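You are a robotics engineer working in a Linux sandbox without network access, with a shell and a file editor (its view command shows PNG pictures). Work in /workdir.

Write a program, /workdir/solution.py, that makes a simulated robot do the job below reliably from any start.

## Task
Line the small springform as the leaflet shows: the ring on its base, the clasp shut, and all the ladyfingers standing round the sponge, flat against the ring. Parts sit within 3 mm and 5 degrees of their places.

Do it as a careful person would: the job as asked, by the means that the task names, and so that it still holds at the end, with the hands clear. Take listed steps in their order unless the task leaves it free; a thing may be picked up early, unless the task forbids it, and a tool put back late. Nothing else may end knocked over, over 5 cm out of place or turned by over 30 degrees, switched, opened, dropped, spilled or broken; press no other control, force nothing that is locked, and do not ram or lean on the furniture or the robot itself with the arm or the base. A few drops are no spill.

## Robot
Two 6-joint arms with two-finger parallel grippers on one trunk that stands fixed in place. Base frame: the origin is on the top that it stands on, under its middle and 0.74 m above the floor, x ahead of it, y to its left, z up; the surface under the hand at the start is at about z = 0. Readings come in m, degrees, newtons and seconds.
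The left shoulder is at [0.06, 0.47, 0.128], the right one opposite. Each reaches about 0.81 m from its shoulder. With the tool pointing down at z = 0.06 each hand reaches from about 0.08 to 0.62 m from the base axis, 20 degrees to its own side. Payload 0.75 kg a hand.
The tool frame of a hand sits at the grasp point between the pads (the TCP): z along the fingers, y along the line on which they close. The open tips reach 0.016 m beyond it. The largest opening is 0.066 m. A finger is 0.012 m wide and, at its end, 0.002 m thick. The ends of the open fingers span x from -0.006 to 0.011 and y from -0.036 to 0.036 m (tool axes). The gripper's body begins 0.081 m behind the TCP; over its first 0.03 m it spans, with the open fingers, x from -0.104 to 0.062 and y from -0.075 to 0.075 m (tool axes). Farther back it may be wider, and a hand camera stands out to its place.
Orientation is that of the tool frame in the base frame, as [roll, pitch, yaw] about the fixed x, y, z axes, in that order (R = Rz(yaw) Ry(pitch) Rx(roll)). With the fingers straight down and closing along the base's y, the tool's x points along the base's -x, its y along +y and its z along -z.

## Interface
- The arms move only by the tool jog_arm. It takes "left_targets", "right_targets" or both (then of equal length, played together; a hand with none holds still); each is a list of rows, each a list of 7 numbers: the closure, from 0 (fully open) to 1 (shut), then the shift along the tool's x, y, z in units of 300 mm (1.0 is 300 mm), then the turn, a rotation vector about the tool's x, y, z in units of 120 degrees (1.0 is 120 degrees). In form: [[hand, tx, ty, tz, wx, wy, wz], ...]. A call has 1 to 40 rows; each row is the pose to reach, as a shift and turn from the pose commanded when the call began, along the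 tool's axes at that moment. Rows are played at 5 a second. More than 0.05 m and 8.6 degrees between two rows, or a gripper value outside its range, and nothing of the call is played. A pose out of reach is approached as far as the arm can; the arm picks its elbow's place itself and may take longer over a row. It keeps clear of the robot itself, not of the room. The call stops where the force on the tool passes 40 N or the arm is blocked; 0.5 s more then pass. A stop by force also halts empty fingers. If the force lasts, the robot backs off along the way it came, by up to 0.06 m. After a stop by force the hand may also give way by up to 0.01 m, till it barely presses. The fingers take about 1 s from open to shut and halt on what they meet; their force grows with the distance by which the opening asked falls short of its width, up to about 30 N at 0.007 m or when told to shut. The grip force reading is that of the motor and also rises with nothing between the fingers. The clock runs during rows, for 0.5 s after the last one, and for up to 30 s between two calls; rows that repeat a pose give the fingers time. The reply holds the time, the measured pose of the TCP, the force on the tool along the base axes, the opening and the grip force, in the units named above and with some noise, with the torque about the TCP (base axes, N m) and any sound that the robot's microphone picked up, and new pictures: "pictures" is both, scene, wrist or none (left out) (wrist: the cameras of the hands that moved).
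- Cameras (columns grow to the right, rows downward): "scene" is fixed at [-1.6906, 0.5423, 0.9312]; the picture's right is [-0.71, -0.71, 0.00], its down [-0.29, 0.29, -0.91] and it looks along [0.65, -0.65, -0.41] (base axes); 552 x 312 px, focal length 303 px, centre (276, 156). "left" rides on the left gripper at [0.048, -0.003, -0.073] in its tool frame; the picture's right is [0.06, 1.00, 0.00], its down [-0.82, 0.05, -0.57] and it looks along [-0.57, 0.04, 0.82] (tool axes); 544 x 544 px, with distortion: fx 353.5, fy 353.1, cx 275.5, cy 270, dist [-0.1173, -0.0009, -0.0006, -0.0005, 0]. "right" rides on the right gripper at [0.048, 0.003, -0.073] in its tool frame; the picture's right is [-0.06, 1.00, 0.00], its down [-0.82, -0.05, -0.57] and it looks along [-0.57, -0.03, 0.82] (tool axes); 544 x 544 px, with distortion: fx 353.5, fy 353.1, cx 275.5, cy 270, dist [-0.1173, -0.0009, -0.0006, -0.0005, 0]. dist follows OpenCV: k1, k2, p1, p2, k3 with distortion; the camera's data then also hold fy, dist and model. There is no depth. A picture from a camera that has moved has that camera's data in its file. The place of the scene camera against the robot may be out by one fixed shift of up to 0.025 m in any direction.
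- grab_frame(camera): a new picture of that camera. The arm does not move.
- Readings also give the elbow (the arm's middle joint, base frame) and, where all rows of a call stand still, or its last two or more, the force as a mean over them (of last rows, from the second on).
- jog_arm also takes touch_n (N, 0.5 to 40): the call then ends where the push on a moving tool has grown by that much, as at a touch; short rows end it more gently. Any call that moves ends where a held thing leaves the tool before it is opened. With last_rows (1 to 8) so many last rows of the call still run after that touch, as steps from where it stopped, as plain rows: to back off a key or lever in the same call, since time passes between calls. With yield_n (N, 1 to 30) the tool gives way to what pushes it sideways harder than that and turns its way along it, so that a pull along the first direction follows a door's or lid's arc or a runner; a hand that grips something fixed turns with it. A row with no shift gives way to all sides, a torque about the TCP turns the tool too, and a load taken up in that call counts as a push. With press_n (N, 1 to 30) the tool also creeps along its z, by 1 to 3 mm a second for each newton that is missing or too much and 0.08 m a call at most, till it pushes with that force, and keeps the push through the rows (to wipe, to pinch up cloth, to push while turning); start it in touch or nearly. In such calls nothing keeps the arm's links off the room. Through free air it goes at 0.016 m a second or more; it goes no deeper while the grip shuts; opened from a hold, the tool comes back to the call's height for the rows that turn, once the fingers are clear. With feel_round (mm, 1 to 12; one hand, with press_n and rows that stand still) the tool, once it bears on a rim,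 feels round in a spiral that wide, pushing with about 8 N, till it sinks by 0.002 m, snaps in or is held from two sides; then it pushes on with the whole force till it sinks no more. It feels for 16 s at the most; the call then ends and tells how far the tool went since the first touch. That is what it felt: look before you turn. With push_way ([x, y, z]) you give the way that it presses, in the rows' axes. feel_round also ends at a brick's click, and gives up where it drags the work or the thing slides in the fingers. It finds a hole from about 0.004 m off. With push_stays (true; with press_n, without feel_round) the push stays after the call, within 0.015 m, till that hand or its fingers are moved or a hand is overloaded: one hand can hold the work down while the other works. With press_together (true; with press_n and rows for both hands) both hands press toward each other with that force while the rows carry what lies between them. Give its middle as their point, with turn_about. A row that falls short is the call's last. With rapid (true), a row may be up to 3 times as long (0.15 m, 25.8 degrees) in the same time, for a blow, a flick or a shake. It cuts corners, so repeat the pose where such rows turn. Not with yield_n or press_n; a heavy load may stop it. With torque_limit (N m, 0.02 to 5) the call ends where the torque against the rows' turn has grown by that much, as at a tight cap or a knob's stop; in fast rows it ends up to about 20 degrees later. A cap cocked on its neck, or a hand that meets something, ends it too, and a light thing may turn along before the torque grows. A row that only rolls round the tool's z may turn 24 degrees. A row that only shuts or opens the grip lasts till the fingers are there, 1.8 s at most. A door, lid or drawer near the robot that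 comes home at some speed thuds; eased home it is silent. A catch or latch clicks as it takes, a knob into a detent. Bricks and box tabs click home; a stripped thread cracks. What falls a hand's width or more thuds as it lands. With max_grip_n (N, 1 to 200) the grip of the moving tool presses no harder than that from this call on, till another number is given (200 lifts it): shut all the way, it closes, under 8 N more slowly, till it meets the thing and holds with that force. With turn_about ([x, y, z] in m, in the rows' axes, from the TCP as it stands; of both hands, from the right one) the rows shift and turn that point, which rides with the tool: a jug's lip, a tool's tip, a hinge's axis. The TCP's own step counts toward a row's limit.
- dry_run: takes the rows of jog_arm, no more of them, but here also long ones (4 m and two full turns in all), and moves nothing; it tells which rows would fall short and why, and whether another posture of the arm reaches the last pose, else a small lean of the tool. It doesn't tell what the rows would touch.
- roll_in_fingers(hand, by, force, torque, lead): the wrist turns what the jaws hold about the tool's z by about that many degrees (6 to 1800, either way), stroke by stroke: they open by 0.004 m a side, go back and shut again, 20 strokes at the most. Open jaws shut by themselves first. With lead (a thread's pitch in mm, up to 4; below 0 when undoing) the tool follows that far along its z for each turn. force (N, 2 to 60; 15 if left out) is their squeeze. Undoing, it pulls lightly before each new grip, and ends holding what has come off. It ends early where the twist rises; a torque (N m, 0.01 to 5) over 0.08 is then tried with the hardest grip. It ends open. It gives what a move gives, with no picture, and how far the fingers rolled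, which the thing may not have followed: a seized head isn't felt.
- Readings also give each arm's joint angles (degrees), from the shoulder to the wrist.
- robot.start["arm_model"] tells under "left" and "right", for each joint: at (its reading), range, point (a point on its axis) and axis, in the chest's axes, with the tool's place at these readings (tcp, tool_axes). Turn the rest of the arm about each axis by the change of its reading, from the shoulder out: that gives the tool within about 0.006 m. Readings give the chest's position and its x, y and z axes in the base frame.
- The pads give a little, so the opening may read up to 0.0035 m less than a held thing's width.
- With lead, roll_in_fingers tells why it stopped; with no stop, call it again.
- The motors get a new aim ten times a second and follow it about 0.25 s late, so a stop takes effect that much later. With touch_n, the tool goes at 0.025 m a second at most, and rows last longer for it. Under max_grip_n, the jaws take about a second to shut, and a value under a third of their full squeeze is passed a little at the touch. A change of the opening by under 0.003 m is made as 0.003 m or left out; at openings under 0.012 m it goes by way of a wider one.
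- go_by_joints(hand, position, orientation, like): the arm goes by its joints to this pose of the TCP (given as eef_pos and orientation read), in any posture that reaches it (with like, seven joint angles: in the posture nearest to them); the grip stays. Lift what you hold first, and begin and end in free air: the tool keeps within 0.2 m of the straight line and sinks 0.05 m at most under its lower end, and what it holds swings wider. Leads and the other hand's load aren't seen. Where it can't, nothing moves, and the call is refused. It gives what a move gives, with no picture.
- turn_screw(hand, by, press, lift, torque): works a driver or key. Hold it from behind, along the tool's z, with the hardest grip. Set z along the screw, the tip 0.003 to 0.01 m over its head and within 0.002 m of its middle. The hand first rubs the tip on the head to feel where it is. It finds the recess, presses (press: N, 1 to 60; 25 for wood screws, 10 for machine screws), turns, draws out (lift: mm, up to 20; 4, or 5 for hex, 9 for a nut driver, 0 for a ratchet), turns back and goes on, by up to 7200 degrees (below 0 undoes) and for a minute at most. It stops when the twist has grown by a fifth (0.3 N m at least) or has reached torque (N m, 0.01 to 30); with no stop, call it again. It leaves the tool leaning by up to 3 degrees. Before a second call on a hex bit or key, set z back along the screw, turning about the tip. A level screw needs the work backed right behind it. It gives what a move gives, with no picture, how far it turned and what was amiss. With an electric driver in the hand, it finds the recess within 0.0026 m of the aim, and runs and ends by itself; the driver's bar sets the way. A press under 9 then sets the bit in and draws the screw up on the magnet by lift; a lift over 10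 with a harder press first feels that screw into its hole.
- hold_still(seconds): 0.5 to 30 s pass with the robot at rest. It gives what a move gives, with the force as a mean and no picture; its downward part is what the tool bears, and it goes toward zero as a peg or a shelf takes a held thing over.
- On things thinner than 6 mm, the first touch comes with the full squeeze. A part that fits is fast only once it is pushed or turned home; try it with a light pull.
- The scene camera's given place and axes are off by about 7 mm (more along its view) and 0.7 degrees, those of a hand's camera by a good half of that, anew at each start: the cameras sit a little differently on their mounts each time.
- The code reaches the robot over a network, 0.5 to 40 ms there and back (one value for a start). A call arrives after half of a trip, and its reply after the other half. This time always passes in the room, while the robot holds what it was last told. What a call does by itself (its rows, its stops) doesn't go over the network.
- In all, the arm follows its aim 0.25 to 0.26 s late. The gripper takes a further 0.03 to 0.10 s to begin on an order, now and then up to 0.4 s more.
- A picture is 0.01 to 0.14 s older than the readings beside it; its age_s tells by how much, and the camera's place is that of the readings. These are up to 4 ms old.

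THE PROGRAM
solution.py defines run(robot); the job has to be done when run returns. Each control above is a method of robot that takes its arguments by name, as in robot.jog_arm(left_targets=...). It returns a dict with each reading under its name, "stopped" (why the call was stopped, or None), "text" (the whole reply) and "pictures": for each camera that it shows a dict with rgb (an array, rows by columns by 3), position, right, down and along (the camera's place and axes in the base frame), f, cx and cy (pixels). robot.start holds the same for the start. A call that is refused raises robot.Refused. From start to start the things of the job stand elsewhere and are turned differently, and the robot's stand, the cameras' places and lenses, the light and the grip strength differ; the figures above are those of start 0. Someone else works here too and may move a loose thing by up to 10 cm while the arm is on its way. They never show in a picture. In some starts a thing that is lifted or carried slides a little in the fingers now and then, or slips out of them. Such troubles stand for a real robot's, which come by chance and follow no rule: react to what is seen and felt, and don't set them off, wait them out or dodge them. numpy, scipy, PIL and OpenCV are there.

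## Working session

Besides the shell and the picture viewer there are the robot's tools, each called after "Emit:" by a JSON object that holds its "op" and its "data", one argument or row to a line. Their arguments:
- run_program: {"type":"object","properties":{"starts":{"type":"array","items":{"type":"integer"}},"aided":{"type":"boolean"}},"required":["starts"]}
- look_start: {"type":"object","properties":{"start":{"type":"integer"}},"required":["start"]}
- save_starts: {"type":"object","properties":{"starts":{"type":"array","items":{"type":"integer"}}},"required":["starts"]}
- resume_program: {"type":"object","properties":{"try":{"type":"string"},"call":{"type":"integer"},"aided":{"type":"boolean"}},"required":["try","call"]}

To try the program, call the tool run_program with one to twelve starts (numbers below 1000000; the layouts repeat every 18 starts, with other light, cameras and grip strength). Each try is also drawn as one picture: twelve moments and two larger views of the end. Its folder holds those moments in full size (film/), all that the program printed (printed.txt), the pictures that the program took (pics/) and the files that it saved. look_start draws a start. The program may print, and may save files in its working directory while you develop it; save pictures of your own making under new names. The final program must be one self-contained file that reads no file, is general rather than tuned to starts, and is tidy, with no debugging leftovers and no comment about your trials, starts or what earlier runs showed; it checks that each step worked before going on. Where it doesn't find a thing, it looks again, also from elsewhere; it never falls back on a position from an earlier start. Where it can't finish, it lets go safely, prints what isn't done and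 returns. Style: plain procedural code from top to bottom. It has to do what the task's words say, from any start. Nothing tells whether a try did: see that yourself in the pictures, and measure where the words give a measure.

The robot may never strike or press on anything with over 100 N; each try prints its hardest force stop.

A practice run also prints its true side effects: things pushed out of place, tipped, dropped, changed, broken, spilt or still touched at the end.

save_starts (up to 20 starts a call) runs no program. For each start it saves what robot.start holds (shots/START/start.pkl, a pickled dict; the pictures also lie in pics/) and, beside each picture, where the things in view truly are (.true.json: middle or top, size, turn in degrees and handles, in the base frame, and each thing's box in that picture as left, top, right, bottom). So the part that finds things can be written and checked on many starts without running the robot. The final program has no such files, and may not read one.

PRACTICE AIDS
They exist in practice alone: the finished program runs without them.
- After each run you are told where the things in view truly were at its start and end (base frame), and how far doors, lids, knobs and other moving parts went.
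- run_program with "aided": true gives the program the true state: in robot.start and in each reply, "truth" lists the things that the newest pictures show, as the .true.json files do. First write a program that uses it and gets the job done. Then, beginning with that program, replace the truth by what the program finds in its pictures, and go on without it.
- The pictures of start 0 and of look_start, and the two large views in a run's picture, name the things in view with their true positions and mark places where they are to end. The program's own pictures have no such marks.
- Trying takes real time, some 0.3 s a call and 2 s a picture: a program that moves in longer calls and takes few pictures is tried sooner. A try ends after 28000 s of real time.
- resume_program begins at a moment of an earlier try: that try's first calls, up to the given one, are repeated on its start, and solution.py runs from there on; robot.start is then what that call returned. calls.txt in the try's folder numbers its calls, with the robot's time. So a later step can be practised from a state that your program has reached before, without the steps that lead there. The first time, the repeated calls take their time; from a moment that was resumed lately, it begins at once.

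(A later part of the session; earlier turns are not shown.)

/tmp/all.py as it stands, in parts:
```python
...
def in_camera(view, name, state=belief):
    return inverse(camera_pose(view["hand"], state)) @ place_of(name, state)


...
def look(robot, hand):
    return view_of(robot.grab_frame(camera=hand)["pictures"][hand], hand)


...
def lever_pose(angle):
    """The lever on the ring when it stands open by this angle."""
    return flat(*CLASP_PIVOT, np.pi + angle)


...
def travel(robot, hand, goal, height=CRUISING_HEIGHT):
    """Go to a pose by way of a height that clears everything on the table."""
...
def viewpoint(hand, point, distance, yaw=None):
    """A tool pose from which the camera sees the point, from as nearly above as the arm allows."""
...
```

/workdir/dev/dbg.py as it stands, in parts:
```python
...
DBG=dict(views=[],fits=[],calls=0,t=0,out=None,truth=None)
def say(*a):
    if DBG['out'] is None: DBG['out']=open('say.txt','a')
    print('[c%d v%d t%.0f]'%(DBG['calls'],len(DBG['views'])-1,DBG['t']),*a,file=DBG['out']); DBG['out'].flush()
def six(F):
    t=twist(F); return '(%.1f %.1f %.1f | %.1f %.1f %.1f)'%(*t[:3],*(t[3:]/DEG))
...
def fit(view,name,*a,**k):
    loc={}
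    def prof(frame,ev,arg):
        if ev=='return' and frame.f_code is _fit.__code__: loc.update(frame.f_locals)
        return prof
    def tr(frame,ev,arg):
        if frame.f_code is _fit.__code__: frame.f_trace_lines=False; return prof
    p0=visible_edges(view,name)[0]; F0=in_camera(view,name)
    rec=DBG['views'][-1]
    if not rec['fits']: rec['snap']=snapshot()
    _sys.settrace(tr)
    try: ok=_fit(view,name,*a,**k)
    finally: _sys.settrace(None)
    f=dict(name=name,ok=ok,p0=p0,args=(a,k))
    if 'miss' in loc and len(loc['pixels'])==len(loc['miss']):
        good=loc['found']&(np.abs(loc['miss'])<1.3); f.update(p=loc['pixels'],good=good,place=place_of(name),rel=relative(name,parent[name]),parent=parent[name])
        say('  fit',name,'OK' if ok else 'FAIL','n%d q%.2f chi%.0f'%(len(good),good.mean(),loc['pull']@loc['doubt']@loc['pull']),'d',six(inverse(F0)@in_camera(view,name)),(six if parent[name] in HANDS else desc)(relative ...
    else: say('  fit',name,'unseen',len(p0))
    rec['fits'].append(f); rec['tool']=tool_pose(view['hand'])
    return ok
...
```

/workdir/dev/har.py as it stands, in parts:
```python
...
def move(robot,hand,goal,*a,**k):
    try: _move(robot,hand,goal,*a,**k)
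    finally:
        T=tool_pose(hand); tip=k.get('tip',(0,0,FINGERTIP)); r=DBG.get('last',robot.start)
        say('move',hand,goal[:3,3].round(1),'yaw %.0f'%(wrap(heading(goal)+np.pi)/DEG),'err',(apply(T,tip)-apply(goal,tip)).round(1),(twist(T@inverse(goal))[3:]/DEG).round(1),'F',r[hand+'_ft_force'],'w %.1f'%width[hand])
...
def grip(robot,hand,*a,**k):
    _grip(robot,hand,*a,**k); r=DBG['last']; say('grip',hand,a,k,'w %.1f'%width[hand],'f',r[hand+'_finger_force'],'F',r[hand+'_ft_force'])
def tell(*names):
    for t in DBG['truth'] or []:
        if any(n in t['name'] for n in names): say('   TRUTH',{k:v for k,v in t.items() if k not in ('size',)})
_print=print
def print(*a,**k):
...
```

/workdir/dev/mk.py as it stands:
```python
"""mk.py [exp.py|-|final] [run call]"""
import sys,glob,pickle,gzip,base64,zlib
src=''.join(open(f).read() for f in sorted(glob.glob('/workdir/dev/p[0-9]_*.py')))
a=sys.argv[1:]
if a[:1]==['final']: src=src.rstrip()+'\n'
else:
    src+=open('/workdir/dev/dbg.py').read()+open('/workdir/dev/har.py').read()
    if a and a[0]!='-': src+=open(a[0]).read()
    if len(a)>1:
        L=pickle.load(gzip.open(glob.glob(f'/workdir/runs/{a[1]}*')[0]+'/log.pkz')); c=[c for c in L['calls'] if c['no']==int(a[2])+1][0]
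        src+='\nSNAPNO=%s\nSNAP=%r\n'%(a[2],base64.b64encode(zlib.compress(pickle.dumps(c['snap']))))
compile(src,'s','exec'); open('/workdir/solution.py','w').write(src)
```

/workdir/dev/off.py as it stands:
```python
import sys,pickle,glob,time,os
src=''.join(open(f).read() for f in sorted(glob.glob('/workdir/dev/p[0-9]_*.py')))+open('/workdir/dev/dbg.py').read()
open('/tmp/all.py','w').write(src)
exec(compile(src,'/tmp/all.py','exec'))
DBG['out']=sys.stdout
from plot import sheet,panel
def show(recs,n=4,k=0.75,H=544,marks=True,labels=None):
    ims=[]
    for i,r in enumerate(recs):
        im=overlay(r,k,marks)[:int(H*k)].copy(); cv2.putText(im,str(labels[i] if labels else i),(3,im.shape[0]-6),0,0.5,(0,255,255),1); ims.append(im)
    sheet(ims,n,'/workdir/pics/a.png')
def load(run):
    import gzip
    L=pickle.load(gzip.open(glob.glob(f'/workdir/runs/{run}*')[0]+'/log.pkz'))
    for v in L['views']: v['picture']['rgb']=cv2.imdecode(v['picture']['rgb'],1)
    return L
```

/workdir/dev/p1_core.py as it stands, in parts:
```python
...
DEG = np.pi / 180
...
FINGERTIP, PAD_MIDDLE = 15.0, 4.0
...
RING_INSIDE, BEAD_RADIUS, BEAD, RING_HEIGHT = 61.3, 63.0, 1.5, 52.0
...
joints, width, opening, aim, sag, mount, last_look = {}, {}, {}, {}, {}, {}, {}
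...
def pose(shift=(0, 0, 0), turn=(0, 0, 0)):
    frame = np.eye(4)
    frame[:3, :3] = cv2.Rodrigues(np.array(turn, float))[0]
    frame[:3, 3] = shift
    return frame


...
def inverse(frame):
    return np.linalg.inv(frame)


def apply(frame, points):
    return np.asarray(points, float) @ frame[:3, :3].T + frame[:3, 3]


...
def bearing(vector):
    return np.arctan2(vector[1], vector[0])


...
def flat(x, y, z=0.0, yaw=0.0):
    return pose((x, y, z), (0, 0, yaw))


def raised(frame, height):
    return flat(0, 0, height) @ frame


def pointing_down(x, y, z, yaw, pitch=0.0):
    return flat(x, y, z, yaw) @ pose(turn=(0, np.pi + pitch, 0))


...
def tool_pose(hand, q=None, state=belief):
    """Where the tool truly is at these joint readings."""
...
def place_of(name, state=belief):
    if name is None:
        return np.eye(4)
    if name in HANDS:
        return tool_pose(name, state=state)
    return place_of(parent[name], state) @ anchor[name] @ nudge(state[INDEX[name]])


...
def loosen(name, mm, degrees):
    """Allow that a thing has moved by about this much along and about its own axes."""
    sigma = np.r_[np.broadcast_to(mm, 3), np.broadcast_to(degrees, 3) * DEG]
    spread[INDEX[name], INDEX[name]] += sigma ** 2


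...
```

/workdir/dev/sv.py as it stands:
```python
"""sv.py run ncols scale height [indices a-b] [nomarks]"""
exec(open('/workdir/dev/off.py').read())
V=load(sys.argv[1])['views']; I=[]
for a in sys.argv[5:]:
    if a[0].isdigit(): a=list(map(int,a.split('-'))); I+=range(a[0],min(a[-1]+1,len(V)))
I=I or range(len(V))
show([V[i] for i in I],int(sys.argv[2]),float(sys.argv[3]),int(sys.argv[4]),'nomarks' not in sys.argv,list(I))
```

```bash
cd /workdir/dev; cat ../runs/007*/say.txt; python3 sv.py 007 6 0.6 400 2-40
```

```text
[c0 v0 t0]   fit left fingers OK n84 q1.00 chi1 d (-0.8 3.3 -0.9 | 0.1 0.1 0.2) (-0.0 0.0 -0.0 | 0.0 0.0 0.0) left
[c0 v1 t0]   fit right fingers OK n84 q1.00 chi2 d (1.2 -5.7 -3.2 | 0.2 -0.1 -0.2) (0.0 -0.0 -0.0 | 0.0 -0.0 -0.0) right
[c1 v1 t2] move left [252.  151.6 265.8] yaw -58 err [0.3 1.6 4.2] [-0.3 -0.3 -0.1] F [2.8, -7.3, 3.6] w 66.0
[c2 v2 t2]   fit base OK n233 q0.94 chi3 d (-1.0 0.4 -0.9 | -1.9 3.6 1.0) (337.6 58.4 0.0 yaw -0.0 lean 0.0) 
[c2 v2 t2]    TRUTH {'name': 'small pan base', 'centre': [0.341, 0.056, 0.015], 'yaw': -155.0, 'tilt': 0, 'foot_top_z': [0.0, 0.03]}
[c3 v2 t5] move left [308.9  57.  138.2] yaw 0 err [-0.3 -0.8 -1.3] [ 0.2 -0.1  0.1] F [-3.7, 8.4, -1.1] w 66.0
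[c4 v3 t5]   fit base OK n230 q0.92 chi3 d (6.7 1.6 1.0 | 0.1 0.6 -3.5) (349.3 62.7 -0.0 yaw 0.0 lean 0.0) 
[c5 v3 t9] move left [225.1 362.8 265.8] yaw -32 err [-3.6  3.   3.5] [-0.8 -0.6 -0.2] F [2.1, -4.4, 3.7] w 66.0
[c6 v4 t9]   fit ring OK n175 q0.99 chi2 d (-0.2 0.8 2.4 | 0.1 -0.0 0.0) (356.2 262.1 0.0 yaw -0.0 lean 0.0) 
[c7 v4 t11] move left [345.6 310.2 183.8] yaw -80 err [ 1.2 -0.3 -3.7] [ 0.   0.5 -0. ] F [-6.6, 1.4, -2.8] w 66.0
[c8 v5 t11]   fit ring OK n191 q0.99 chi4 d (0.3 4.1 -0.4 | 0.2 -0.2 -1.3) (357.9 267.8 0.0 yaw -0.0 lean 0.0) 
[c8 v5 t11]   fit ring OK n191 q0.99 chi0 d (0.0 0.0 -0.0 | 0.0 -0.0 -0.0) (357.9 267.9 0.0 yaw -114.0 lean 0.0) 
[c8 v5 t11]   fit lever OK n24 q0.96 chi0 d (0.0 -0.2 0.0 | 0.0 -0.0 -0.4) (12.0 -68.5 28.0 yaw -90.3 lean 0.0) ring
[c8 v5 t11]    TRUTH {'name': 'small pan ring', 'centre': [0.353, 0.253, 0.026], 'yaw': -116.0, 'tilt': 0, 'foot_top_z': [0.0, 0.052]}
[c9 v5 t13] move left [326.4 214.4 140. ] yaw -34 err [-2.2 -0.6 -1.1] [ 0.2 -0.4 -0.3] F [-3.7, 5.1, -2.2] w 66.0
[c10 v5 t14] move left [326.4 214.4 134. ] yaw -34 err [-0.6 -1.9 -0.5] [ 0.3 -0.4 -0.1] F [-0.3, -1.7, 3.4] w 66.0
[c11 v6 t14]   fit ring OK n161 q0.95 chi3 d (0.4 1.3 0.6 | -0.0 -0.1 0.0) (357.5 265.5 0.1 yaw -114.2 lean 0.0) 
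[c11 v6 t14]   fit lever unseen 0
[c12 v6 t15] move left [326.  212.   94.1] yaw -34 err [0.6 1.  0.1] [ 0.3 -0.4  0.3] F [-0.7, -0.9, 3.4] w 66.0
[c13 v7 t15]   fit ring OK n128 q0.95 chi3 d (0.7 0.0 0.0 | -0.1 -0.0 -0.0) (357.0 265.2 0.1 yaw -114.1 lean 0.0) 
[c13 v7 t15]   fit lever unseen 0
[c14 v7 t16] move left [325.6 211.6  74.1] yaw -34 err [0.5 1.4 0.6] [ 0.3 -0.4  0.3] F [0.8, 0.1, 3.2] w 66.0
[c15 v8 t16]   fit ring OK n109 q0.94 chi0 d (0.1 -0.1 -0.0 | -0.1 0.0 -0.0) (356.9 265.0 0.1 yaw -114.1 lean 0.0) 
[c15 v8 t16]   fit lever unseen 0
[c16 v8 t18] grip left (24,) {} w 24.1 f 0.1 F [1.4, -0.4, 2.6]
[c17 v9 t18]   fit left fingers OK n84 q0.99 chi0 d (0.0 -0.0 -0.0 | -0.0 0.0 -0.0) (-0.0 0.0 0.0 | -0.0 0.0 0.0) left
[c17 v9 t18]   fit ring OK n89 q0.93 chi1 d (0.0 -0.0 0.1 | -0.0 0.0 -0.0) (356.9 264.8 0.1 yaw -114.2 lean 0.0) 
[c18 v9 t20] move left [325.4 211.3  44.1] yaw -34 err [ 1.1 -0.2  0.2] [ 0.2 -0.4  0.3] F [1.8, -0.2, 3.8] w 24.1
[c19 v10 t20]   fit ring OK n60 q0.88 chi2 d (0.3 0.0 0.2 | -0.0 -0.0 -0.0) (356.8 264.5 0.1 yaw -114.2 lean 0.0) 
[c20 v10 t22] grip left (0,) {} w 2.3 f 33.0 F [1.6, -0.6, 4.5]
[c21 v11 t22]   fit ring OK n36 q0.97 chi1 d (-0.3 2.0 0.1 | -0.0 0.0 -0.0) (2.4 62.6 44.2 | -115.9 137.6 0.6) left
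[c21 v11 t22]    TRUTH {'name': 'small pan ring', 'centre': [0.354, 0.253, 0.026], 'yaw': -117.0, 'tilt': 0, 'foot_top_z': [0.0, 0.052]}
[c21 v11 t22]    TRUTH {'name': 'springform leaflet', 'centre': [0.585, 0.025, 0.133], 'yaw': -85.0, 'tilt': 0, 'foot_top_z': [0.0, 0.265]}
[c22 v11 t24] move left [325.1 211.  104. ] yaw -34 err [-1.7  0.3 -1.9] [0.4 0.6 0.3] F [-0.2, -2.1, -6.2] w 2.3
[c23 v12 t24]   fit ring OK n36 q0.97 chi0 d (0.0 0.3 0.1 | 0.2 -0.1 -0.0) (2.2 62.6 44.1 | -115.7 137.5 0.4) left
[c23 v12 t24]    TRUTH {'name': 'small pan ring', 'centre': [0.352, 0.254, 0.084], 'yaw': -117.0, 'tilt': 1, 'foot_top_z': [0.057, 0.111]}
[c23 v12 t24]    TRUTH {'name': 'springform leaflet', 'centre': [0.585, 0.025, 0.133], 'yaw': -85.0, 'tilt': 0, 'foot_top_z': [0.0, 0.265]}
[c24 v12 t26] move left [288.1  79.1 106.6] yaw -104 err [-0.8 -0.1 -1.3] [0.6 0.  0.1] F [-5.1, 8.4, -1.9] w 2.3
[c25 v13 t26]   fit ring OK n35 q0.97 chi0 d (0.0 -0.0 -0.0 | -0.0 -0.1 -0.0) (2.2 62.6 44.1 | -115.7 137.4 0.6) left
[c25 v13 t26]   fit base OK n125 q0.87 chi9 d (-1.0 2.2 0.3 | -0.1 0.1 1.8) (337.7 58.8 -0.1 yaw -0.0 lean 0.0) 
[c25 v13 t26]    TRUTH {'name': 'small pan base', 'centre': [0.341, 0.056, 0.015], 'yaw': -155.0, 'tilt': 0, 'foot_top_z': [0.0, 0.03]}
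[c25 v13 t26]    TRUTH {'name': 'small pan ring', 'centre': [0.34, 0.056, 0.087], 'yaw': 172.0, 'tilt': 1, 'foot_top_z': [0.059, 0.114]}
[c25 v13 t26] ring in base (-0.9 -0.4 61.6 yaw 173.8 lean 0.8)
[c26 v13 t28] move left [276.   72.1  86.5] yaw -104 err [-0.3 -0.3  0.7] [ 0.  -0.5 -0.6] F [0.6, -1.3, 2.1] w 2.3
[c27 v14 t28]   fit ring OK n35 q0.91 chi0 d (0.0 -0.0 -0.0 | -0.0 -0.0 0.0) (2.2 62.6 44.1 | -115.7 137.4 0.6) left
[c27 v14 t28]   fit base OK n89 q0.79 chi1 d (-0.3 0.1 0.1 | -0.1 0.0 -0.3) (339.1 60.2 -0.1 yaw -0.0 lean 0.0) 
[c27 v14 t28]    TRUTH {'name': 'small pan base', 'centre': [0.341, 0.056, 0.015], 'yaw': -155.0, 'tilt': 0, 'foot_top_z': [0.0, 0.03]}
[c27 v14 t28]    TRUTH {'name': 'small pan ring', 'centre': [0.34, 0.058, 0.069], 'yaw': 174.0, 'tilt': 0, 'foot_top_z': [0.042, 0.095]}
[c27 v14 t28] ring in base (-0.6 1.7 43.4 yaw 175.4 lean 0.3)
[c28 v14 t29] move left [277.5  73.5  71.5] yaw -104 err [ 0.1 -0.3 -0.8] [ 0.2 -0.5  0. ] F [0.1, -0.3, 2.3] w 2.3
[c29 v15 t29]   fit ring OK n35 q0.97 chi0 d (0.0 0.0 0.0 | 0.1 -0.1 0.0) (2.2 62.6 44.1 | -115.7 137.4 0.6) left
[c29 v15 t29]   fit base OK n44 q0.98 chi2 d (-0.0 0.1 0.3 | -0.0 -0.0 0.1) (338.7 60.0 -0.1 yaw -0.0 lean 0.0) 
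[c29 v15 t29]    TRUTH {'name': 'small pan base', 'centre': [0.341, 0.056, 0.015], 'yaw': -155.0, 'tilt': 0, 'foot_top_z': [0.0, 0.03]}
[c29 v15 t29]    TRUTH {'name': 'small pan ring', 'centre': [0.34, 0.058, 0.052], 'yaw': 174.0, 'tilt': 0, 'foot_top_z': [0.026, 0.079]}
[c29 v15 t29] ring in base (-0.6 1.6 27.1 yaw 175.6 lean 0.2)
[c30 v15 t30] move left [277.   73.3  60.5] yaw -104 err [-0.2 -0.5 -0. ] [ 0.  -0.3 -0. ] F [0.1, -1.1, 2.1] w 2.3
[c31 v16 t30]   fit ring OK n27 q0.96 chi0 d (0.0 -0.0 0.0 | 0.1 -0.1 0.0) (2.2 62.6 44.0 | -115.6 137.3 0.5) left
[c31 v16 t30]   fit base OK n39 q1.00 chi2 d (-0.1 0.2 0.3 | -0.0 -0.0 0.1) (338.3 59.9 -0.1 yaw -0.0 lean 0.0) 
[c31 v16 t30]    TRUTH {'name': 'small pan base', 'centre': [0.341, 0.056, 0.015], 'yaw': -155.0, 'tilt': 0, 'foot_top_z': [0.0, 0.03]}
[c31 v16 t30]    TRUTH {'name': 'small pan ring', 'centre': [0.34, 0.058, 0.043], 'yaw': 174.0, 'tilt': 0, 'foot_top_z': [0.016, 0.069]}
[c31 v16 t30] ring in base (-0.7 1.6 17.2 yaw 175.5 lean 0.1)
[c32 v16 t31] move left [276.6  73.   52.4] yaw -104 err [-0.6  0.6 -0.4] [ 0.  -0.2 -0.2] F [1.9, -0.9, 1.7] w 2.3
[c33 v17 t31]   fit ring OK n27 q0.96 chi0 d (0.0 0.0 -0.1 | 0.1 0.0 0.0) (2.2 62.5 44.1 | -115.6 137.3 0.4) left
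[c33 v17 t31]   fit base OK n38 q0.84 chi1 d (0.1 0.1 -0.1 | -0.0 0.0 0.0) (338.3 59.9 -0.1 yaw -0.0 lean 0.0) 
[c33 v17 t31]    TRUTH {'name': 'small pan base', 'centre': [0.341, 0.056, 0.015], 'yaw': -155.0, 'tilt': 0, 'foot_top_z': [0.0, 0.03]}
[c33 v17 t31]    TRUTH {'name': 'small pan ring', 'centre': [0.34, 0.059, 0.034], 'yaw': 174.0, 'tilt': 0, 'foot_top_z': [0.008, 0.061]}
[c33 v17 t31] ring in base (-1.2 2.6 8.5 yaw 175.5 lean 0.0)
[c34 v17 t32] move left [276.7  73.1  46.5] yaw -104 err [-0.  -1.8  1. ] [-0.1 -0.3 -0.2] F [-2.7, 5.6, -0.4] w 2.3
[c35 v18 t32]   fit ring OK n30 q0.80 chi0 d (0.1 0.1 -0.0 | 0.1 -0.0 -0.0) (2.1 62.4 44.2 | -115.5 137.2 0.3) left
[c35 v18 t32]   fit base OK n34 q0.85 chi0 d (-0.1 -0.0 -0.0 | -0.0 -0.0 0.0) (338.1 59.9 -0.1 yaw -0.0 lean 0.0) 
[c35 v18 t32]    TRUTH {'name': 'small pan base', 'centre': [0.341, 0.056, 0.015], 'yaw': -155.0, 'tilt': 0, 'foot_top_z': [0.0, 0.03]}
[c35 v18 t32]    TRUTH {'name': 'small pan ring', 'centre': [0.34, 0.057, 0.03], 'yaw': 174.0, 'tilt': 1, 'foot_top_z': [0.003, 0.057]}
[c35 v18 t32] ring in base (-0.6 0.1 3.8 yaw 175.5 lean 0.1)
[c36 v18 t33] move left [276.6  73.1  44.5] yaw -104 err [ 0.  -1.6  2.4] [-0.1 -0.1 -0. ] F [-5.1, 6.7, 3.5] w 2.3
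[c37 v19 t33]   fit ring OK n29 q0.79 chi3 d (0.2 0.4 -0.2 | 0.5 -0.3 -0.0) (1.6 62.4 44.4 | -115.2 136.8 0.0) left
[c37 v19 t33]   fit base OK n35 q0.80 chi0 d (-0.1 -0.0 -0.1 | -0.0 0.0 0.0) (338.0 59.9 -0.1 yaw -0.0 lean 0.0) 
[c37 v19 t33]    TRUTH {'name': 'small pan base', 'centre': [0.341, 0.056, 0.015], 'yaw': -155.0, 'tilt': 0, 'foot_top_z': [0.0, 0.03]}
[c37 v19 t33]    TRUTH {'name': 'small pan ring', 'centre': [0.341, 0.057, 0.029], 'yaw': 174.0, 'tilt': 0, 'foot_top_z': [0.003, 0.056]}
[c37 v19 t33] ring in base (-0.8 -0.0 3.0 yaw 175.6 lean 0.7)
[c38 v19 t35] grip left (20,) {} w 20.1 f 0.1 F [-3.7, 5.0, 1.1]
[c39 v19 t37] move left [278.8  71.5 106.4] yaw -104 err [ 0.4  0.2 -2. ] [0.2 0.  0.6] F [0.1, -0.4, -4.8] w 20.1
[c40 v20 t37]   fit base OK n111 q0.94 chi1 d (0.2 0.1 0.0 | 0.1 0.0 -0.0) (338.1 59.7 -0.1 yaw -0.0 lean 0.0) 
[c40 v20 t37]   fit ring OK n50 q0.92 chi3 d (2.7 -2.5 0.1 | -0.0 0.3 0.4) (-0.1 0.4 3.3 yaw 175.6 lean 0.8) base
[c41 v20 t38] move left [278.3  73.6 140. ] yaw -104 err [-0.3 -0.1 -0.9] [-0.  -0.2  0.1] F [-0.6, -1.3, -4.3] w 20.1
[c42 v20 t40] move left [308.7  99.3 183.7] yaw -56 err [-0.4  1.   1.5] [-0.1  0.2  0.1] F [4.2, -6.7, 0.1] w 20.1
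[c43 v21 t40]   fit base OK n154 q0.83 chi1 d (-0.6 -0.1 -0.2 | 0.0 0.1 0.0) (338.0 59.4 -0.1 yaw 0.4 lean 0.0) 
[c43 v21 t40]   fit ring OK n87 q0.87 chi3 d (0.1 0.0 0.5 | -0.1 -0.0 1.6) (-0.2 0.4 3.6 yaw 175.6 lean 0.7) base
[c43 v21 t40]   fit lever OK n24 q1.00 chi1 d (0.6 -4.0 -0.0 | 0.0 0.0 -3.6) (12.0 -68.5 28.0 yaw -90.5 lean 0.0) ring
[c43 v21 t40]    TRUTH {'name': 'small pan base', 'centre': [0.341, 0.056, 0.015], 'yaw': -155.0, 'tilt': 0, 'foot_top_z': [0.0, 0.03]}
[c43 v21 t40]    TRUTH {'name': 'small pan ring', 'centre': [0.341, 0.057, 0.029], 'yaw': 174.0, 'tilt': 0, 'foot_top_z': [0.003, 0.055]}
[c43 v21 t40]    TRUTH {'name': 'small pan clasp', 'centre': [0.337, 0.151, 0.031], 'handles': [[0.336, 0.17, 0.031]], 'moves': 'turns', 'axis': [0.0, 0.0, 1.0], 'pivot': [0.336, 0.126, 0.031], 'now': 90.0, 'shut_open': [0.0, 90.0]}
[c43 v21 t40]    TRUTH {'name': 'springform leaflet', 'centre': [0.585, 0.025, 0.133], 'yaw': -85.0, 'tilt': 0, 'foot_top_z': [0.0, 0.265]}
```

View /workdir/pics/a.png

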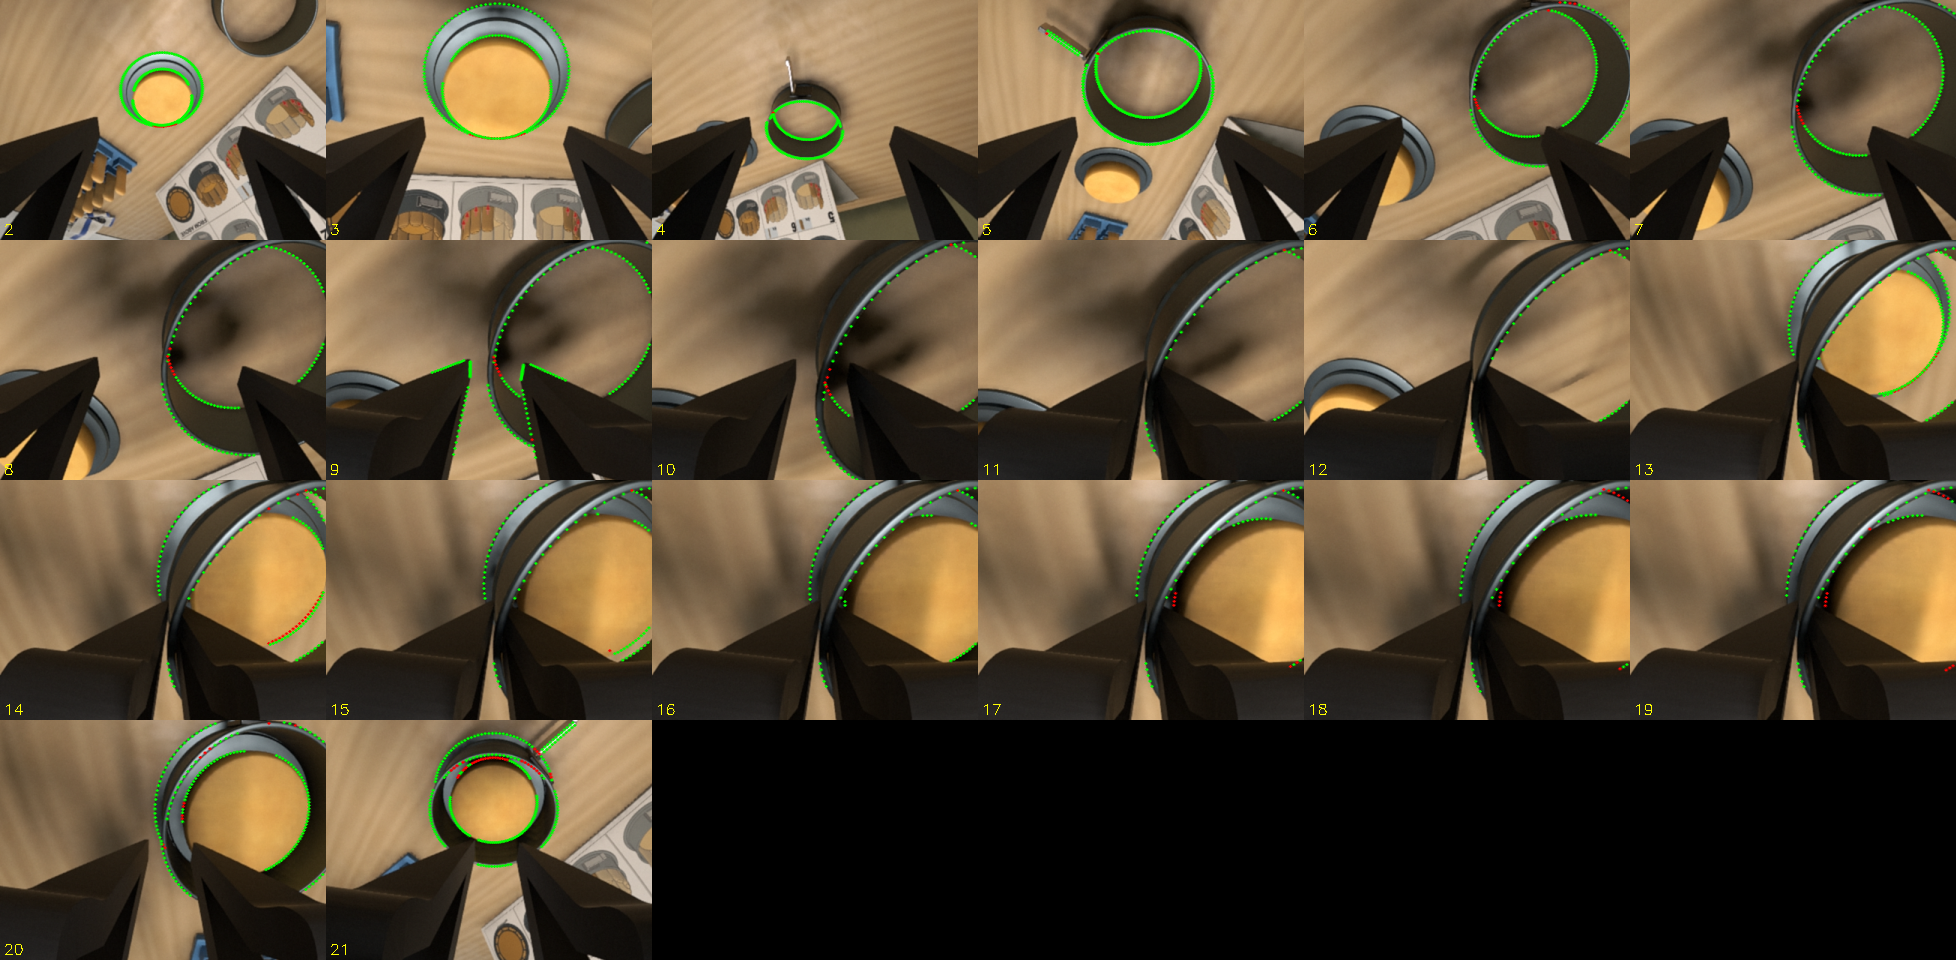

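```bash
cd /workdir/dev; python3 - <<'E'
s=open('har.py').read()
a=s.index('def tell'); b=s.index('_print=print')
s=s[:a]+'''def tell(*names):
    say('   TRUTH',*['%s %s y%.0f %s;'%(t['name'].split()[-1],[round(x*1000) for x in t['centre']],t.get('yaw',0),t.get('tilt',t.get('now'))) for t in DBG['truth'] or [] if t['name'].split()[-1] in names])
'''+s[b:]
open('har.py','w').write(s)
s=open('dbg.py').read()
s=s.replace(",'d',six(inverse(F0)@in_camera(view,name)),",",'d%.1f'%np.linalg.norm((inverse(F0)@in_camera(view,name))[:3,3]),")
open('dbg.py','w').write(s)
E
cat > x2.py <<'E'

def wall_grip(azimuth, z, flip, radius=RING_INSIDE+0.7):
    return flat(0,0,0,azimuth) @ pointing_down(radius,0,z,flip*np.pi/2) @ pose((-PAD_MIDDLE,0,0))
def experiment(robot):
    h='left'
    def see():
        v=look(robot,h); loosen('base',(1,1,0),0); loosen('ring',0,(0,0,2)); loosen('lever',0,(0,0,10)); fit(v,'base'); fit(v,'ring'); fit(v,'lever'); tell('base','ring','clasp')
    def at(az,gap,z=0): return place_of('ring')@wall_grip((az-90)*DEG,44+z,1,RING_INSIDE-3+gap/2)
    grip(robot,h,46)
    travel(robot,h,at(17,46,35)); see()
    move(robot,h,at(17,46),10); see()
    for az,gap in ((5,46),(-3,44),(-8,40),(-12,34),(-16,26),(-16,20)):
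        opening[h]=gap; move(robot,h,at(az,gap),4); see()
    opening[h]=14; move(robot,h,at(-16,18),4); see()
    grip(robot,h,0); see()
    grip(robot,h,24); see()
    move(robot,h,raised(tool_pose(h),50)); see()
    travel(robot,h,viewpoint(h,apply(place_of('ring'),(0,-50,40)),190)); see()
E
python3 mk.py x2.py 007 43
```

```text
(no output)
```

Emit:
{"op": "resume_program", "data": {
  "try": "007_start4",
  "call": 43,
  "aided": true
}}

```text
start 4: the program ran to its end; ended at 53 s after 12 calls; force stops 0; side effects: pan ring is still touched; ring clasp is still touched; picture: runs/008_start4/film.png
truly, at the start (base frame, m): small pan base middle [0.341, 0.056, 0.015], turned -155.0 degrees; small pan ring middle [0.353, 0.253, 0.026], turned -116.0 degrees; ladyfinger middle [0.327, -0.301, 0.052], turned 166.0 degrees; ladyfinger middle [0.335, -0.266, 0.052], turned 166.0 degrees; ladyfinger middle [0.344, -0.231, 0.052], turned 166.0 degrees; ladyfinger middle [0.352, -0.196, 0.052], turned 166.0 degrees; ladyfinger middle [0.361, -0.161, 0.052], turned 166.0 degrees; ladyfinger middle [0.37, -0.126, 0.052], turned 166.0 degrees; ladyfinger middle [0.272, -0.288, 0.052], turned 166.0 degrees; ladyfinger middle [0.281, -0.253, 0.052], turned 166.0 degrees; ladyfinger middle [0.289, -0.218, 0.052], turned 166.0 degrees; ladyfinger middle [0.298, -0.183, 0.052], turned 166.0 degrees; ladyfinger middle [0.307, -0.148, 0.052], turned 166.0 degrees; ladyfinger middle [0.315, -0.113, 0.052], turned 166.0 degrees; biscuit rack middle [0.321, -0.207, 0.015], turned -104.0 degrees; springform leaflet middle [0.585, 0.025, 0.133], turned -85.0 degrees
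truly, at the end (base frame, m): small pan base middle [0.341, 0.057, 0.015], turned -155.0 degrees; small pan ring middle [0.342, 0.057, 0.029], turned 155.0 degrees; ladyfinger middle [0.327, -0.301, 0.052], turned 166.0 degrees; ladyfinger middle [0.335, -0.266, 0.052], turned 166.0 degrees; ladyfinger middle [0.344, -0.231, 0.052], turned 166.0 degrees; ladyfinger middle [0.352, -0.196, 0.052], turned 166.0 degrees; ladyfinger middle [0.361, -0.161, 0.052], turned 166.0 degrees; ladyfinger middle [0.37, -0.126, 0.052], turned 166.0 degrees; ladyfinger middle [0.272, -0.288, 0.052], turned 166.0 degrees; ladyfinger middle [0.281, -0.253, 0.052], turned 166.0 degrees; ladyfinger middle [0.289, -0.218, 0.052], turned 166.0 degrees; ladyfinger middle [0.298, -0.183, 0.052], turned 166.0 degrees; ladyfinger middle [0.307, -0.148, 0.052], turned 166.0 degrees; ladyfinger middle [0.315, -0.113, 0.052], turned 166.0 degrees; small pan clasp middle [0.38, 0.14, 0.031], turned to 61.1 degrees (shut 0.0, open 90.0); springform leaflet middle [0.585, 0.025, 0.133], turned -85.0 degrees
truly, parts that move: small pan clasp turns from 0 (shut) to 90 (open) degrees: 90 at the start, 61.1 to 90 on the way, 61.1 at the end
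k (most recent call last):
  File "solution.py", line 813, in run
    globals().get('experiment',_run)(spy)
    ~~~~~~~~~~~~~~~~~~~~~~~~~~~~~~~~^^^^^
  File "solution.py", line 832, in experiment
    opening[h]=gap; move(robot,h,at(az,gap),4); see()
                    ~~~~^^^^^^^^^^^^^^^^^^^^^^
  File "solution.py", line 794, in move
    try: _move(robot,hand,goal,*a,**k)
         ~~~~~^^^^^^^^^^^^^^^^^^^^^^^^
  File "solution.py", line 286, in move
    raise Trouble("the %s hand cannot reach %s" % (hand, np.round(goal[:3, 3])))
<run_path>.Trouble: the left hand cannot reach [383. 123.  47.]
```

```bash
cd /workdir/dev; grep -v "fit base\|fit ring" ../runs/008*/say.txt; python3 sv.py 008 5 0.6 400
```

```text
[c44 v-1 t41] grip left (46,) {} w 46.2 f 0.0 F [4.1, -7.4, 1.5]
[c45 v-1 t45] move left [317.6 139.7 140. ] yaw -169 err [0.2 0.9 0.3] [ 0.2 -0.2  0.2] F [-0.7, -1.1, 2.7] w 46.2
[c46 v-1 t46] move left [317.6 139.7  81.5] yaw -169 err [-1.1 -0.4  0.5] [-0.4  0.  -0. ] F [0.7, -1.1, 2.5] w 46.2
[c47 v0 t46]   fit lever OK n24 q1.00 chi0 d0.0 (12.0 -68.5 28.0 yaw -90.9 lean 0.0) ring
[c47 v0 t46]    TRUTH base [341, 56, 15] y-155 0; ring [341, 57, 29] y174 0; clasp [337, 151, 31] y0 90.0;
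[c48 v0 t48] move left [319.1 140.4  46.5] yaw -169 err [-1.  -1.6 -0.2] [-0.1  0.4 -0.3] F [-0.2, -0.4, 2.5] w 46.2
[c49 v1 t48]   fit lever OK n24 q1.00 chi0 d0.5 (12.0 -68.5 28.0 yaw -90.4 lean 0.0) ring
[c49 v1 t48]    TRUTH base [341, 56, 15] y-155 0; ring [341, 57, 29] y174 0; clasp [337, 151, 31] y0 90.0;
[c50 v1 t50] move left [335.9 142.3  46.8] yaw 179 err [ 0.6  0.2 -0.1] [ 0.3 -0.  -0.1] F [-3.9, 1.6, 1.0] w 46.2
[c51 v2 t50]   fit lever OK n22 q1.00 chi6 d5.6 (12.0 -68.5 28.0 yaw -98.3 lean 0.0) ring
[c51 v2 t50]    TRUTH base [341, 56, 15] y-155 0; ring [342, 57, 29] y169 0; clasp [348, 151, 31] y0 83.0;
[c52 v2 t52] move left [354.  139.9  46.8] yaw 167 err [ 0.1 -0.3  0. ] [-0.3  0.3  0.1] F [-7.4, 5.7, 0.9] w 43.2
[c53 v3 t52]   fit lever OK n21 q0.95 chi13 d7.8 (12.0 -68.5 28.0 yaw -113.3 lean 0.0) ring
[c53 v3 t52]    TRUTH base [341, 57, 15] y-155 0; ring [341, 58, 29] y163 0; clasp [365, 147, 31] y0 67.5;
[c54 v3 t54] move left [369.  134.4  46.9] yaw 155 err [-0.5  0.7 -0.2] [ 0.4 -0.1  0. ] F [-7.6, 5.3, 0.9] w 40.3
[c55 v4 t54]   fit lever OK n21 q1.00 chi17 d10.1 (12.0 -68.5 28.0 yaw -119.6 lean 0.0) ring
[c55 v4 t54]    TRUTH base [341, 57, 15] y-155 0; ring [342, 57, 29] y155 0; clasp [380, 140, 31] y0 61.1;
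[c55 v4 t54] move left [382.6 123.5  47. ] yaw 143 err [-12.4  13.6   0.3] [ 0.4  0.1 12.3] F [-7.6, 5.3, 0.9] w 40.3
[c55 v4 t54] Traceback (most recent call last):
  File "solution.py", line 813, in run
    globals().get('experiment',_run)(spy)
    ~~~~~~~~~~~~~~~~~~~~~~~~~~~~~~~~^^^^^
  File "solution.py", line 832, in experiment
    opening[h]=gap; move(robot,h,at(az,gap),4); see()
                    ~~~~^^^^^^^^^^^^^^^^^^^^^^
  File "solution.py", line 794, in move
    try: _move(robot,hand,goal,*a,**k)
         ~~~~~^^^^^^^^^^^^^^^^^^^^^^^^
  File "solution.py", line 286, in move
    raise Trouble("the %s hand cannot reach %s" % (hand, np.round(goal[:3, 3])))
<run_path>.Trouble: the left hand cannot reach [383. 123.  47.]
```

View /workdir/pics/a.png

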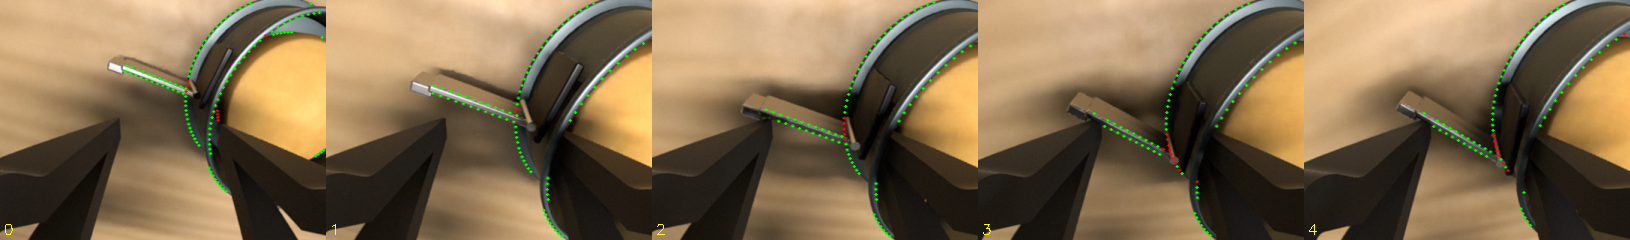

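```bash
cd /workdir/dev; cat > x2.py <<'E'

def wall_grip(azimuth, z, flip, radius=RING_INSIDE+0.7):
    return flat(0,0,0,azimuth) @ pointing_down(radius,0,z,flip*np.pi/2) @ pose((-PAD_MIDDLE,0,0))
def experiment(robot):
    h='left'
    def see():
        v=look(robot,h); loosen('base',(1,1,0),0); loosen('ring',0,(0,0,2)); loosen('lever',0,(0,0,10)); fit(v,'base'); fit(v,'ring'); fit(v,'lever'); tell('base','ring','clasp')
    def at(al,z=0):
        c=apply(lever_pose(al*DEG),(34,1.5,0)); r=np.hypot(*c[:2]); gap=r-RING_INSIDE+4; opening[h]=gap
        return ring@wall_grip(bearing(c)+6.5/r,43+z,1,r-gap/2)
    ring=place_of('ring')
    travel(robot,h,at(105,35)); see(); ring=place_of('ring')
    move(robot,h,at(105),10)
    for al in (88,75,60,45,35,25,18):
        move(robot,h,at(al),4); see()
    for g in (18,14,10,5,0):
        opening[h]=g; move(robot,h,ring@wall_grip(-104*DEG,43,1,RING_INSIDE-1+max(g,13)/2),4,rest=4); say(DBG['last']['left_finger_force']); see()
    grip(robot,h,24); see()
    move(robot,h,raised(tool_pose(h),50)); see()
    travel(robot,h,viewpoint(h,apply(place_of('ring'),(0,-50,40)),190)); see()
E
python3 mk.py x2.py 007 43
```

```text
(no output)
```

Emit:
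{"op": "resume_program", "data": {
  "try": "007_start4",
  "call": 43,
  "aided": true
}}

```text
start 4: the program ran to its end; ended at 72 s after 35 calls; force stops 0; side effects: none; picture: runs/009_start4/film.png
truly, at the start (base frame, m): small pan base middle [0.341, 0.056, 0.015], turned -155.0 degrees; small pan ring middle [0.353, 0.253, 0.026], turned -116.0 degrees; ladyfinger middle [0.327, -0.301, 0.052], turned 166.0 degrees; ladyfinger middle [0.335, -0.266, 0.052], turned 166.0 degrees; ladyfinger middle [0.344, -0.231, 0.052], turned 166.0 degrees; ladyfinger middle [0.352, -0.196, 0.052], turned 166.0 degrees; ladyfinger middle [0.361, -0.161, 0.052], turned 166.0 degrees; ladyfinger middle [0.37, -0.126, 0.052], turned 166.0 degrees; ladyfinger middle [0.272, -0.288, 0.052], turned 166.0 degrees; ladyfinger middle [0.281, -0.253, 0.052], turned 166.0 degrees; ladyfinger middle [0.289, -0.218, 0.052], turned 166.0 degrees; ladyfinger middle [0.298, -0.183, 0.052], turned 166.0 degrees; ladyfinger middle [0.307, -0.148, 0.052], turned 166.0 degrees; ladyfinger middle [0.315, -0.113, 0.052], turned 166.0 degrees; biscuit rack middle [0.321, -0.207, 0.015], turned -104.0 degrees; springform leaflet middle [0.585, 0.025, 0.133], turned -85.0 degrees
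truly, at the end (base frame, m): small pan base middle [0.341, 0.061, 0.015], turned -156.0 degrees; small pan ring middle [0.341, 0.061, 0.029], turned 159.0 degrees; ladyfinger middle [0.327, -0.301, 0.052], turned 166.0 degrees; ladyfinger middle [0.335, -0.266, 0.052], turned 166.0 degrees; ladyfinger middle [0.344, -0.231, 0.052], turned 166.0 degrees; ladyfinger middle [0.352, -0.196, 0.052], turned 166.0 degrees; ladyfinger middle [0.361, -0.161, 0.052], turned 166.0 degrees; ladyfinger middle [0.37, -0.126, 0.052], turned 166.0 degrees; ladyfinger middle [0.272, -0.288, 0.052], turned 166.0 degrees; ladyfinger middle [0.281, -0.253, 0.052], turned 166.0 degrees; ladyfinger middle [0.289, -0.218, 0.052], turned 166.0 degrees; ladyfinger middle [0.298, -0.183, 0.052], turned 166.0 degrees; ladyfinger middle [0.307, -0.148, 0.052], turned 166.0 degrees; ladyfinger middle [0.315, -0.113, 0.052], turned 166.0 degrees; small pan clasp middle [0.379, 0.124, 0.031], turned to 5.0 degrees (shut 0.0, open 90.0); springform leaflet middle [0.585, 0.025, 0.133], turned -85.0 degrees
truly, parts that move: small pan clasp turns from 0 (shut) to 90 (open) degrees: 90 at the start, 3.4 to 90 on the way, 5 at the end
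```

```bash
cd /workdir/dev; grep -v "fit base\|fit ring" ../runs/009*/say.txt; python3 sv.py 009 4 0.8 330
```

```text
[c44 v-1 t44] move left [319.1 139.1 140. ] yaw -170 err [0.7 0.5 0.8] [ 0.3 -0.1  0.3] F [0.0, -1.5, 3.1] w 46.2
[c45 v-1 t45] move left [319.1 139.1  80.5] yaw -170 err [ 0.1 -0.7 -0. ] [-0.3 -0.1 -0. ] F [1.5, -1.4, 3.1] w 46.2
[c46 v0 t45]   fit lever OK n24 q1.00 chi0 d0.2 (12.0 -68.5 28.0 yaw -90.3 lean 0.0) ring
[c46 v0 t45]    TRUTH base [341, 56, 15] y-155 0; ring [341, 57, 29] y174 0; clasp [337, 151, 31] y0 90.0;
[c47 v0 t46] move left [320.7 139.8  45.5] yaw -170 err [-1.7 -1.   0.6] [ 0.1  0.2 -0. ] F [1.4, -0.5, 2.4] w 46.2
[c48 v0 t48] move left [328.4 141.1  45.5] yaw -175 err [ 0.8  0.5 -0.2] [0.1 0.2 0.2] F [-5.4, 4.8, 1.4] w 46.2
[c49 v1 t48]   fit lever OK n22 q1.00 chi1 d2.0 (12.0 -68.5 28.0 yaw -92.9 lean 0.0) ring
[c49 v1 t48]    TRUTH base [341, 56, 15] y-155 0; ring [341, 57, 29] y173 0; clasp [341, 151, 31] y0 87.5;
[c50 v1 t49] move left [334.2 140.9  45.5] yaw -180 err [-1.2  0.1 -0.1] [-0.   0.1  0.1] F [-6.9, 6.1, -0.1] w 46.2
[c51 v2 t49]   fit lever OK n22 q1.00 chi1 d1.0 (12.0 -68.5 28.0 yaw -99.1 lean 0.0) ring
[c51 v2 t49]    TRUTH base [341, 56, 15] y-155 0; ring [341, 57, 29] y172 0; clasp [345, 151, 31] y0 81.1;
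[c52 v2 t50] move left [340.6 139.5  45.6] yaw 176 err [-0.3  0.3 -0.1] [-0.2 -0.1  0.3] F [-6.3, 6.9, 1.1] w 41.3
[c53 v3 t50]   fit lever OK n21 q1.00 chi3 d3.9 (12.0 -68.5 28.0 yaw -103.5 lean 0.0) ring
[c53 v3 t50]    TRUTH base [341, 56, 15] y-155 0; ring [342, 57, 29] y169 0; clasp [352, 150, 31] y0 76.6;
[c54 v3 t52] move left [346.2 136.9  45.7] yaw 171 err [-1.3 -0.4 -0.2] [-0.3  0.2 -0.5] F [-6.5, 6.1, 1.1] w 37.3
[c55 v4 t52]   fit lever OK n21 q0.95 chi2 d2.7 (12.0 -68.5 28.0 yaw -111.9 lean 0.0) ring
[c55 v4 t52]    TRUTH base [341, 57, 15] y-155 0; ring [342, 57, 29] y167 0; clasp [359, 147, 31] y0 68.3;
[c56 v4 t53] move left [349.3 134.6  45.7] yaw 169 err [-1.3 -0.2 -0.3] [-0.2  0.3 -0.3] F [-6.1, 6.6, 1.6] w 33.3
[c57 v5 t53]   fit lever OK n21 q1.00 chi1 d0.3 (12.0 -68.5 28.0 yaw -121.8 lean 0.0) ring
[c57 v5 t53]    TRUTH base [341, 57, 15] y-155 0; ring [341, 57, 29] y166 0; clasp [363, 145, 31] y0 58.9;
[c58 v5 t54] move left [351.9 132.   45.7] yaw 166 err [-0.3 -0.3 -0.6] [-0.   0.1 -0.3] F [-6.8, 5.0, 0.8] w 29.4
[c59 v6 t54]   fit lever OK n20 q0.85 chi1 d1.1 (12.0 -68.5 28.0 yaw -132.0 lean 0.0) ring
[c59 v6 t54]    TRUTH base [341, 57, 15] y-155 0; ring [342, 57, 29] y165 0; clasp [368, 141, 31] y0 49.3;
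[c60 v6 t55] move left [353.4 130.1  45.8] yaw 165 err [ 0.2 -0.7 -0.4] [-0.1  0.4  1.1] F [-6.2, 6.1, 0.9] w 25.4
[c61 v7 t55]   fit lever OK n21 q0.95 chi1 d2.6 (12.0 -68.5 28.0 yaw -136.9 lean 0.0) ring
[c61 v7 t55]    TRUTH base [341, 57, 15] y-155 0; ring [341, 56, 29] y163 0; clasp [371, 138, 31] y0 43.9;
[c62 v7 t56] move left [358.6 127.9  45.8] yaw 160 err [-0.4 -1.7  0.3] [-0.2  0.2 -0.3] F [-5.8, 5.7, 0.1] w 17.5
[c62 v7 t56] 0.1
[c63 v8 t56]   fit lever unseen 11
[c63 v8 t56]    TRUTH base [341, 60, 15] y-156 0; ring [340, 61, 29] y158 0; clasp [379, 123, 31] y0 5.0;
[c64 v8 t58] move left [357.9 126.1  45.8] yaw 160 err [ 2.   0.8 -0.1] [-0.3  0.  -0. ] F [6.6, -5.7, -1.3] w 13.5
[c64 v8 t58] 0.4
[c65 v9 t58]   fit lever unseen 10
[c65 v9 t58]    TRUTH base [341, 60, 15] y-156 0; ring [340, 61, 29] y158 0; clasp [379, 123, 31] y0 5.0;
[c66 v9 t60] move left [357.7 125.6  45.8] yaw 160 err [ 1.5  1.3 -0.3] [-0.4  0.2  0.1] F [4.0, -4.8, 0.4] w 11.6
[c66 v9 t60] 11.0
[c67 v10 t60]   fit lever unseen 9
[c67 v10 t60]    TRUTH base [341, 60, 15] y-156 0; ring [341, 62, 29] y159 0; clasp [378, 124, 31] y0 4.4;
[c68 v10 t62] move left [357.7 125.6  45.8] yaw 160 err [2.4 1.5 0.4] [-0.2 -0.1  0.3] F [-1.7, 2.0, -2.3] w 10.6
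[c68 v10 t62] 33.4
[c69 v11 t62]   fit lever unseen 9
[c69 v11 t62]    TRUTH base [341, 61, 15] y-156 0; ring [342, 62, 30] y159 0; clasp [379, 124, 32] y0 3.4;
[c70 v11 t64] move left [357.7 125.6  45.8] yaw 160 err [ 1.5  0.8 -0.1] [-0.1 -0.1  0.2] F [-2.7, 2.6, 0.5] w 10.6
[c70 v11 t64] 33.0
[c71 v12 t64]   fit lever unseen 10
[c71 v12 t64]    TRUTH base [341, 61, 15] y-156 0; ring [341, 62, 29] y159 0; clasp [379, 124, 31] y0 3.4;
[c72 v12 t65] grip left (24,) {} w 23.8 f 0.0 F [-3.0, 3.5, -0.1]
[c73 v13 t65]   fit lever unseen 12
[c73 v13 t65]    TRUTH base [341, 61, 15] y-156 0; ring [341, 61, 29] y159 0; clasp [379, 124, 31] y0 5.0;
[c74 v13 t66] move left [360.1 127.8  95.6] yaw 160 err [ 0.3  2.3 -3. ] [0.4 0.4 0.5] F [0.0, -0.5, -4.1] w 23.8
[c75 v14 t66]   fit lever unseen 24
[c75 v14 t66]    TRUTH base [341, 61, 15] y-156 0; ring [341, 61, 29] y159 0; clasp [379, 124, 31] y0 5.0;
[c76 v14 t68] move left [362.1 132.6 140. ] yaw 161 err [-0.5  1.1  1.1] [0.2 0.  0.3] F [-1.4, -1.0, -3.1] w 23.8
[c77 v14 t72] move left [344.4 124.2 153.6] yaw -50 err [ 1.5 -0.3  0.3] [ 0.1 -0.  -0.2] F [4.7, -4.8, -0.6] w 23.8
[c78 v15 t72]   fit lever unseen 24
[c78 v15 t72]    TRUTH base [341, 61, 15] y-156 0; ring [341, 61, 29] y159 0; clasp [379, 124, 31] y0 5.0;
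```

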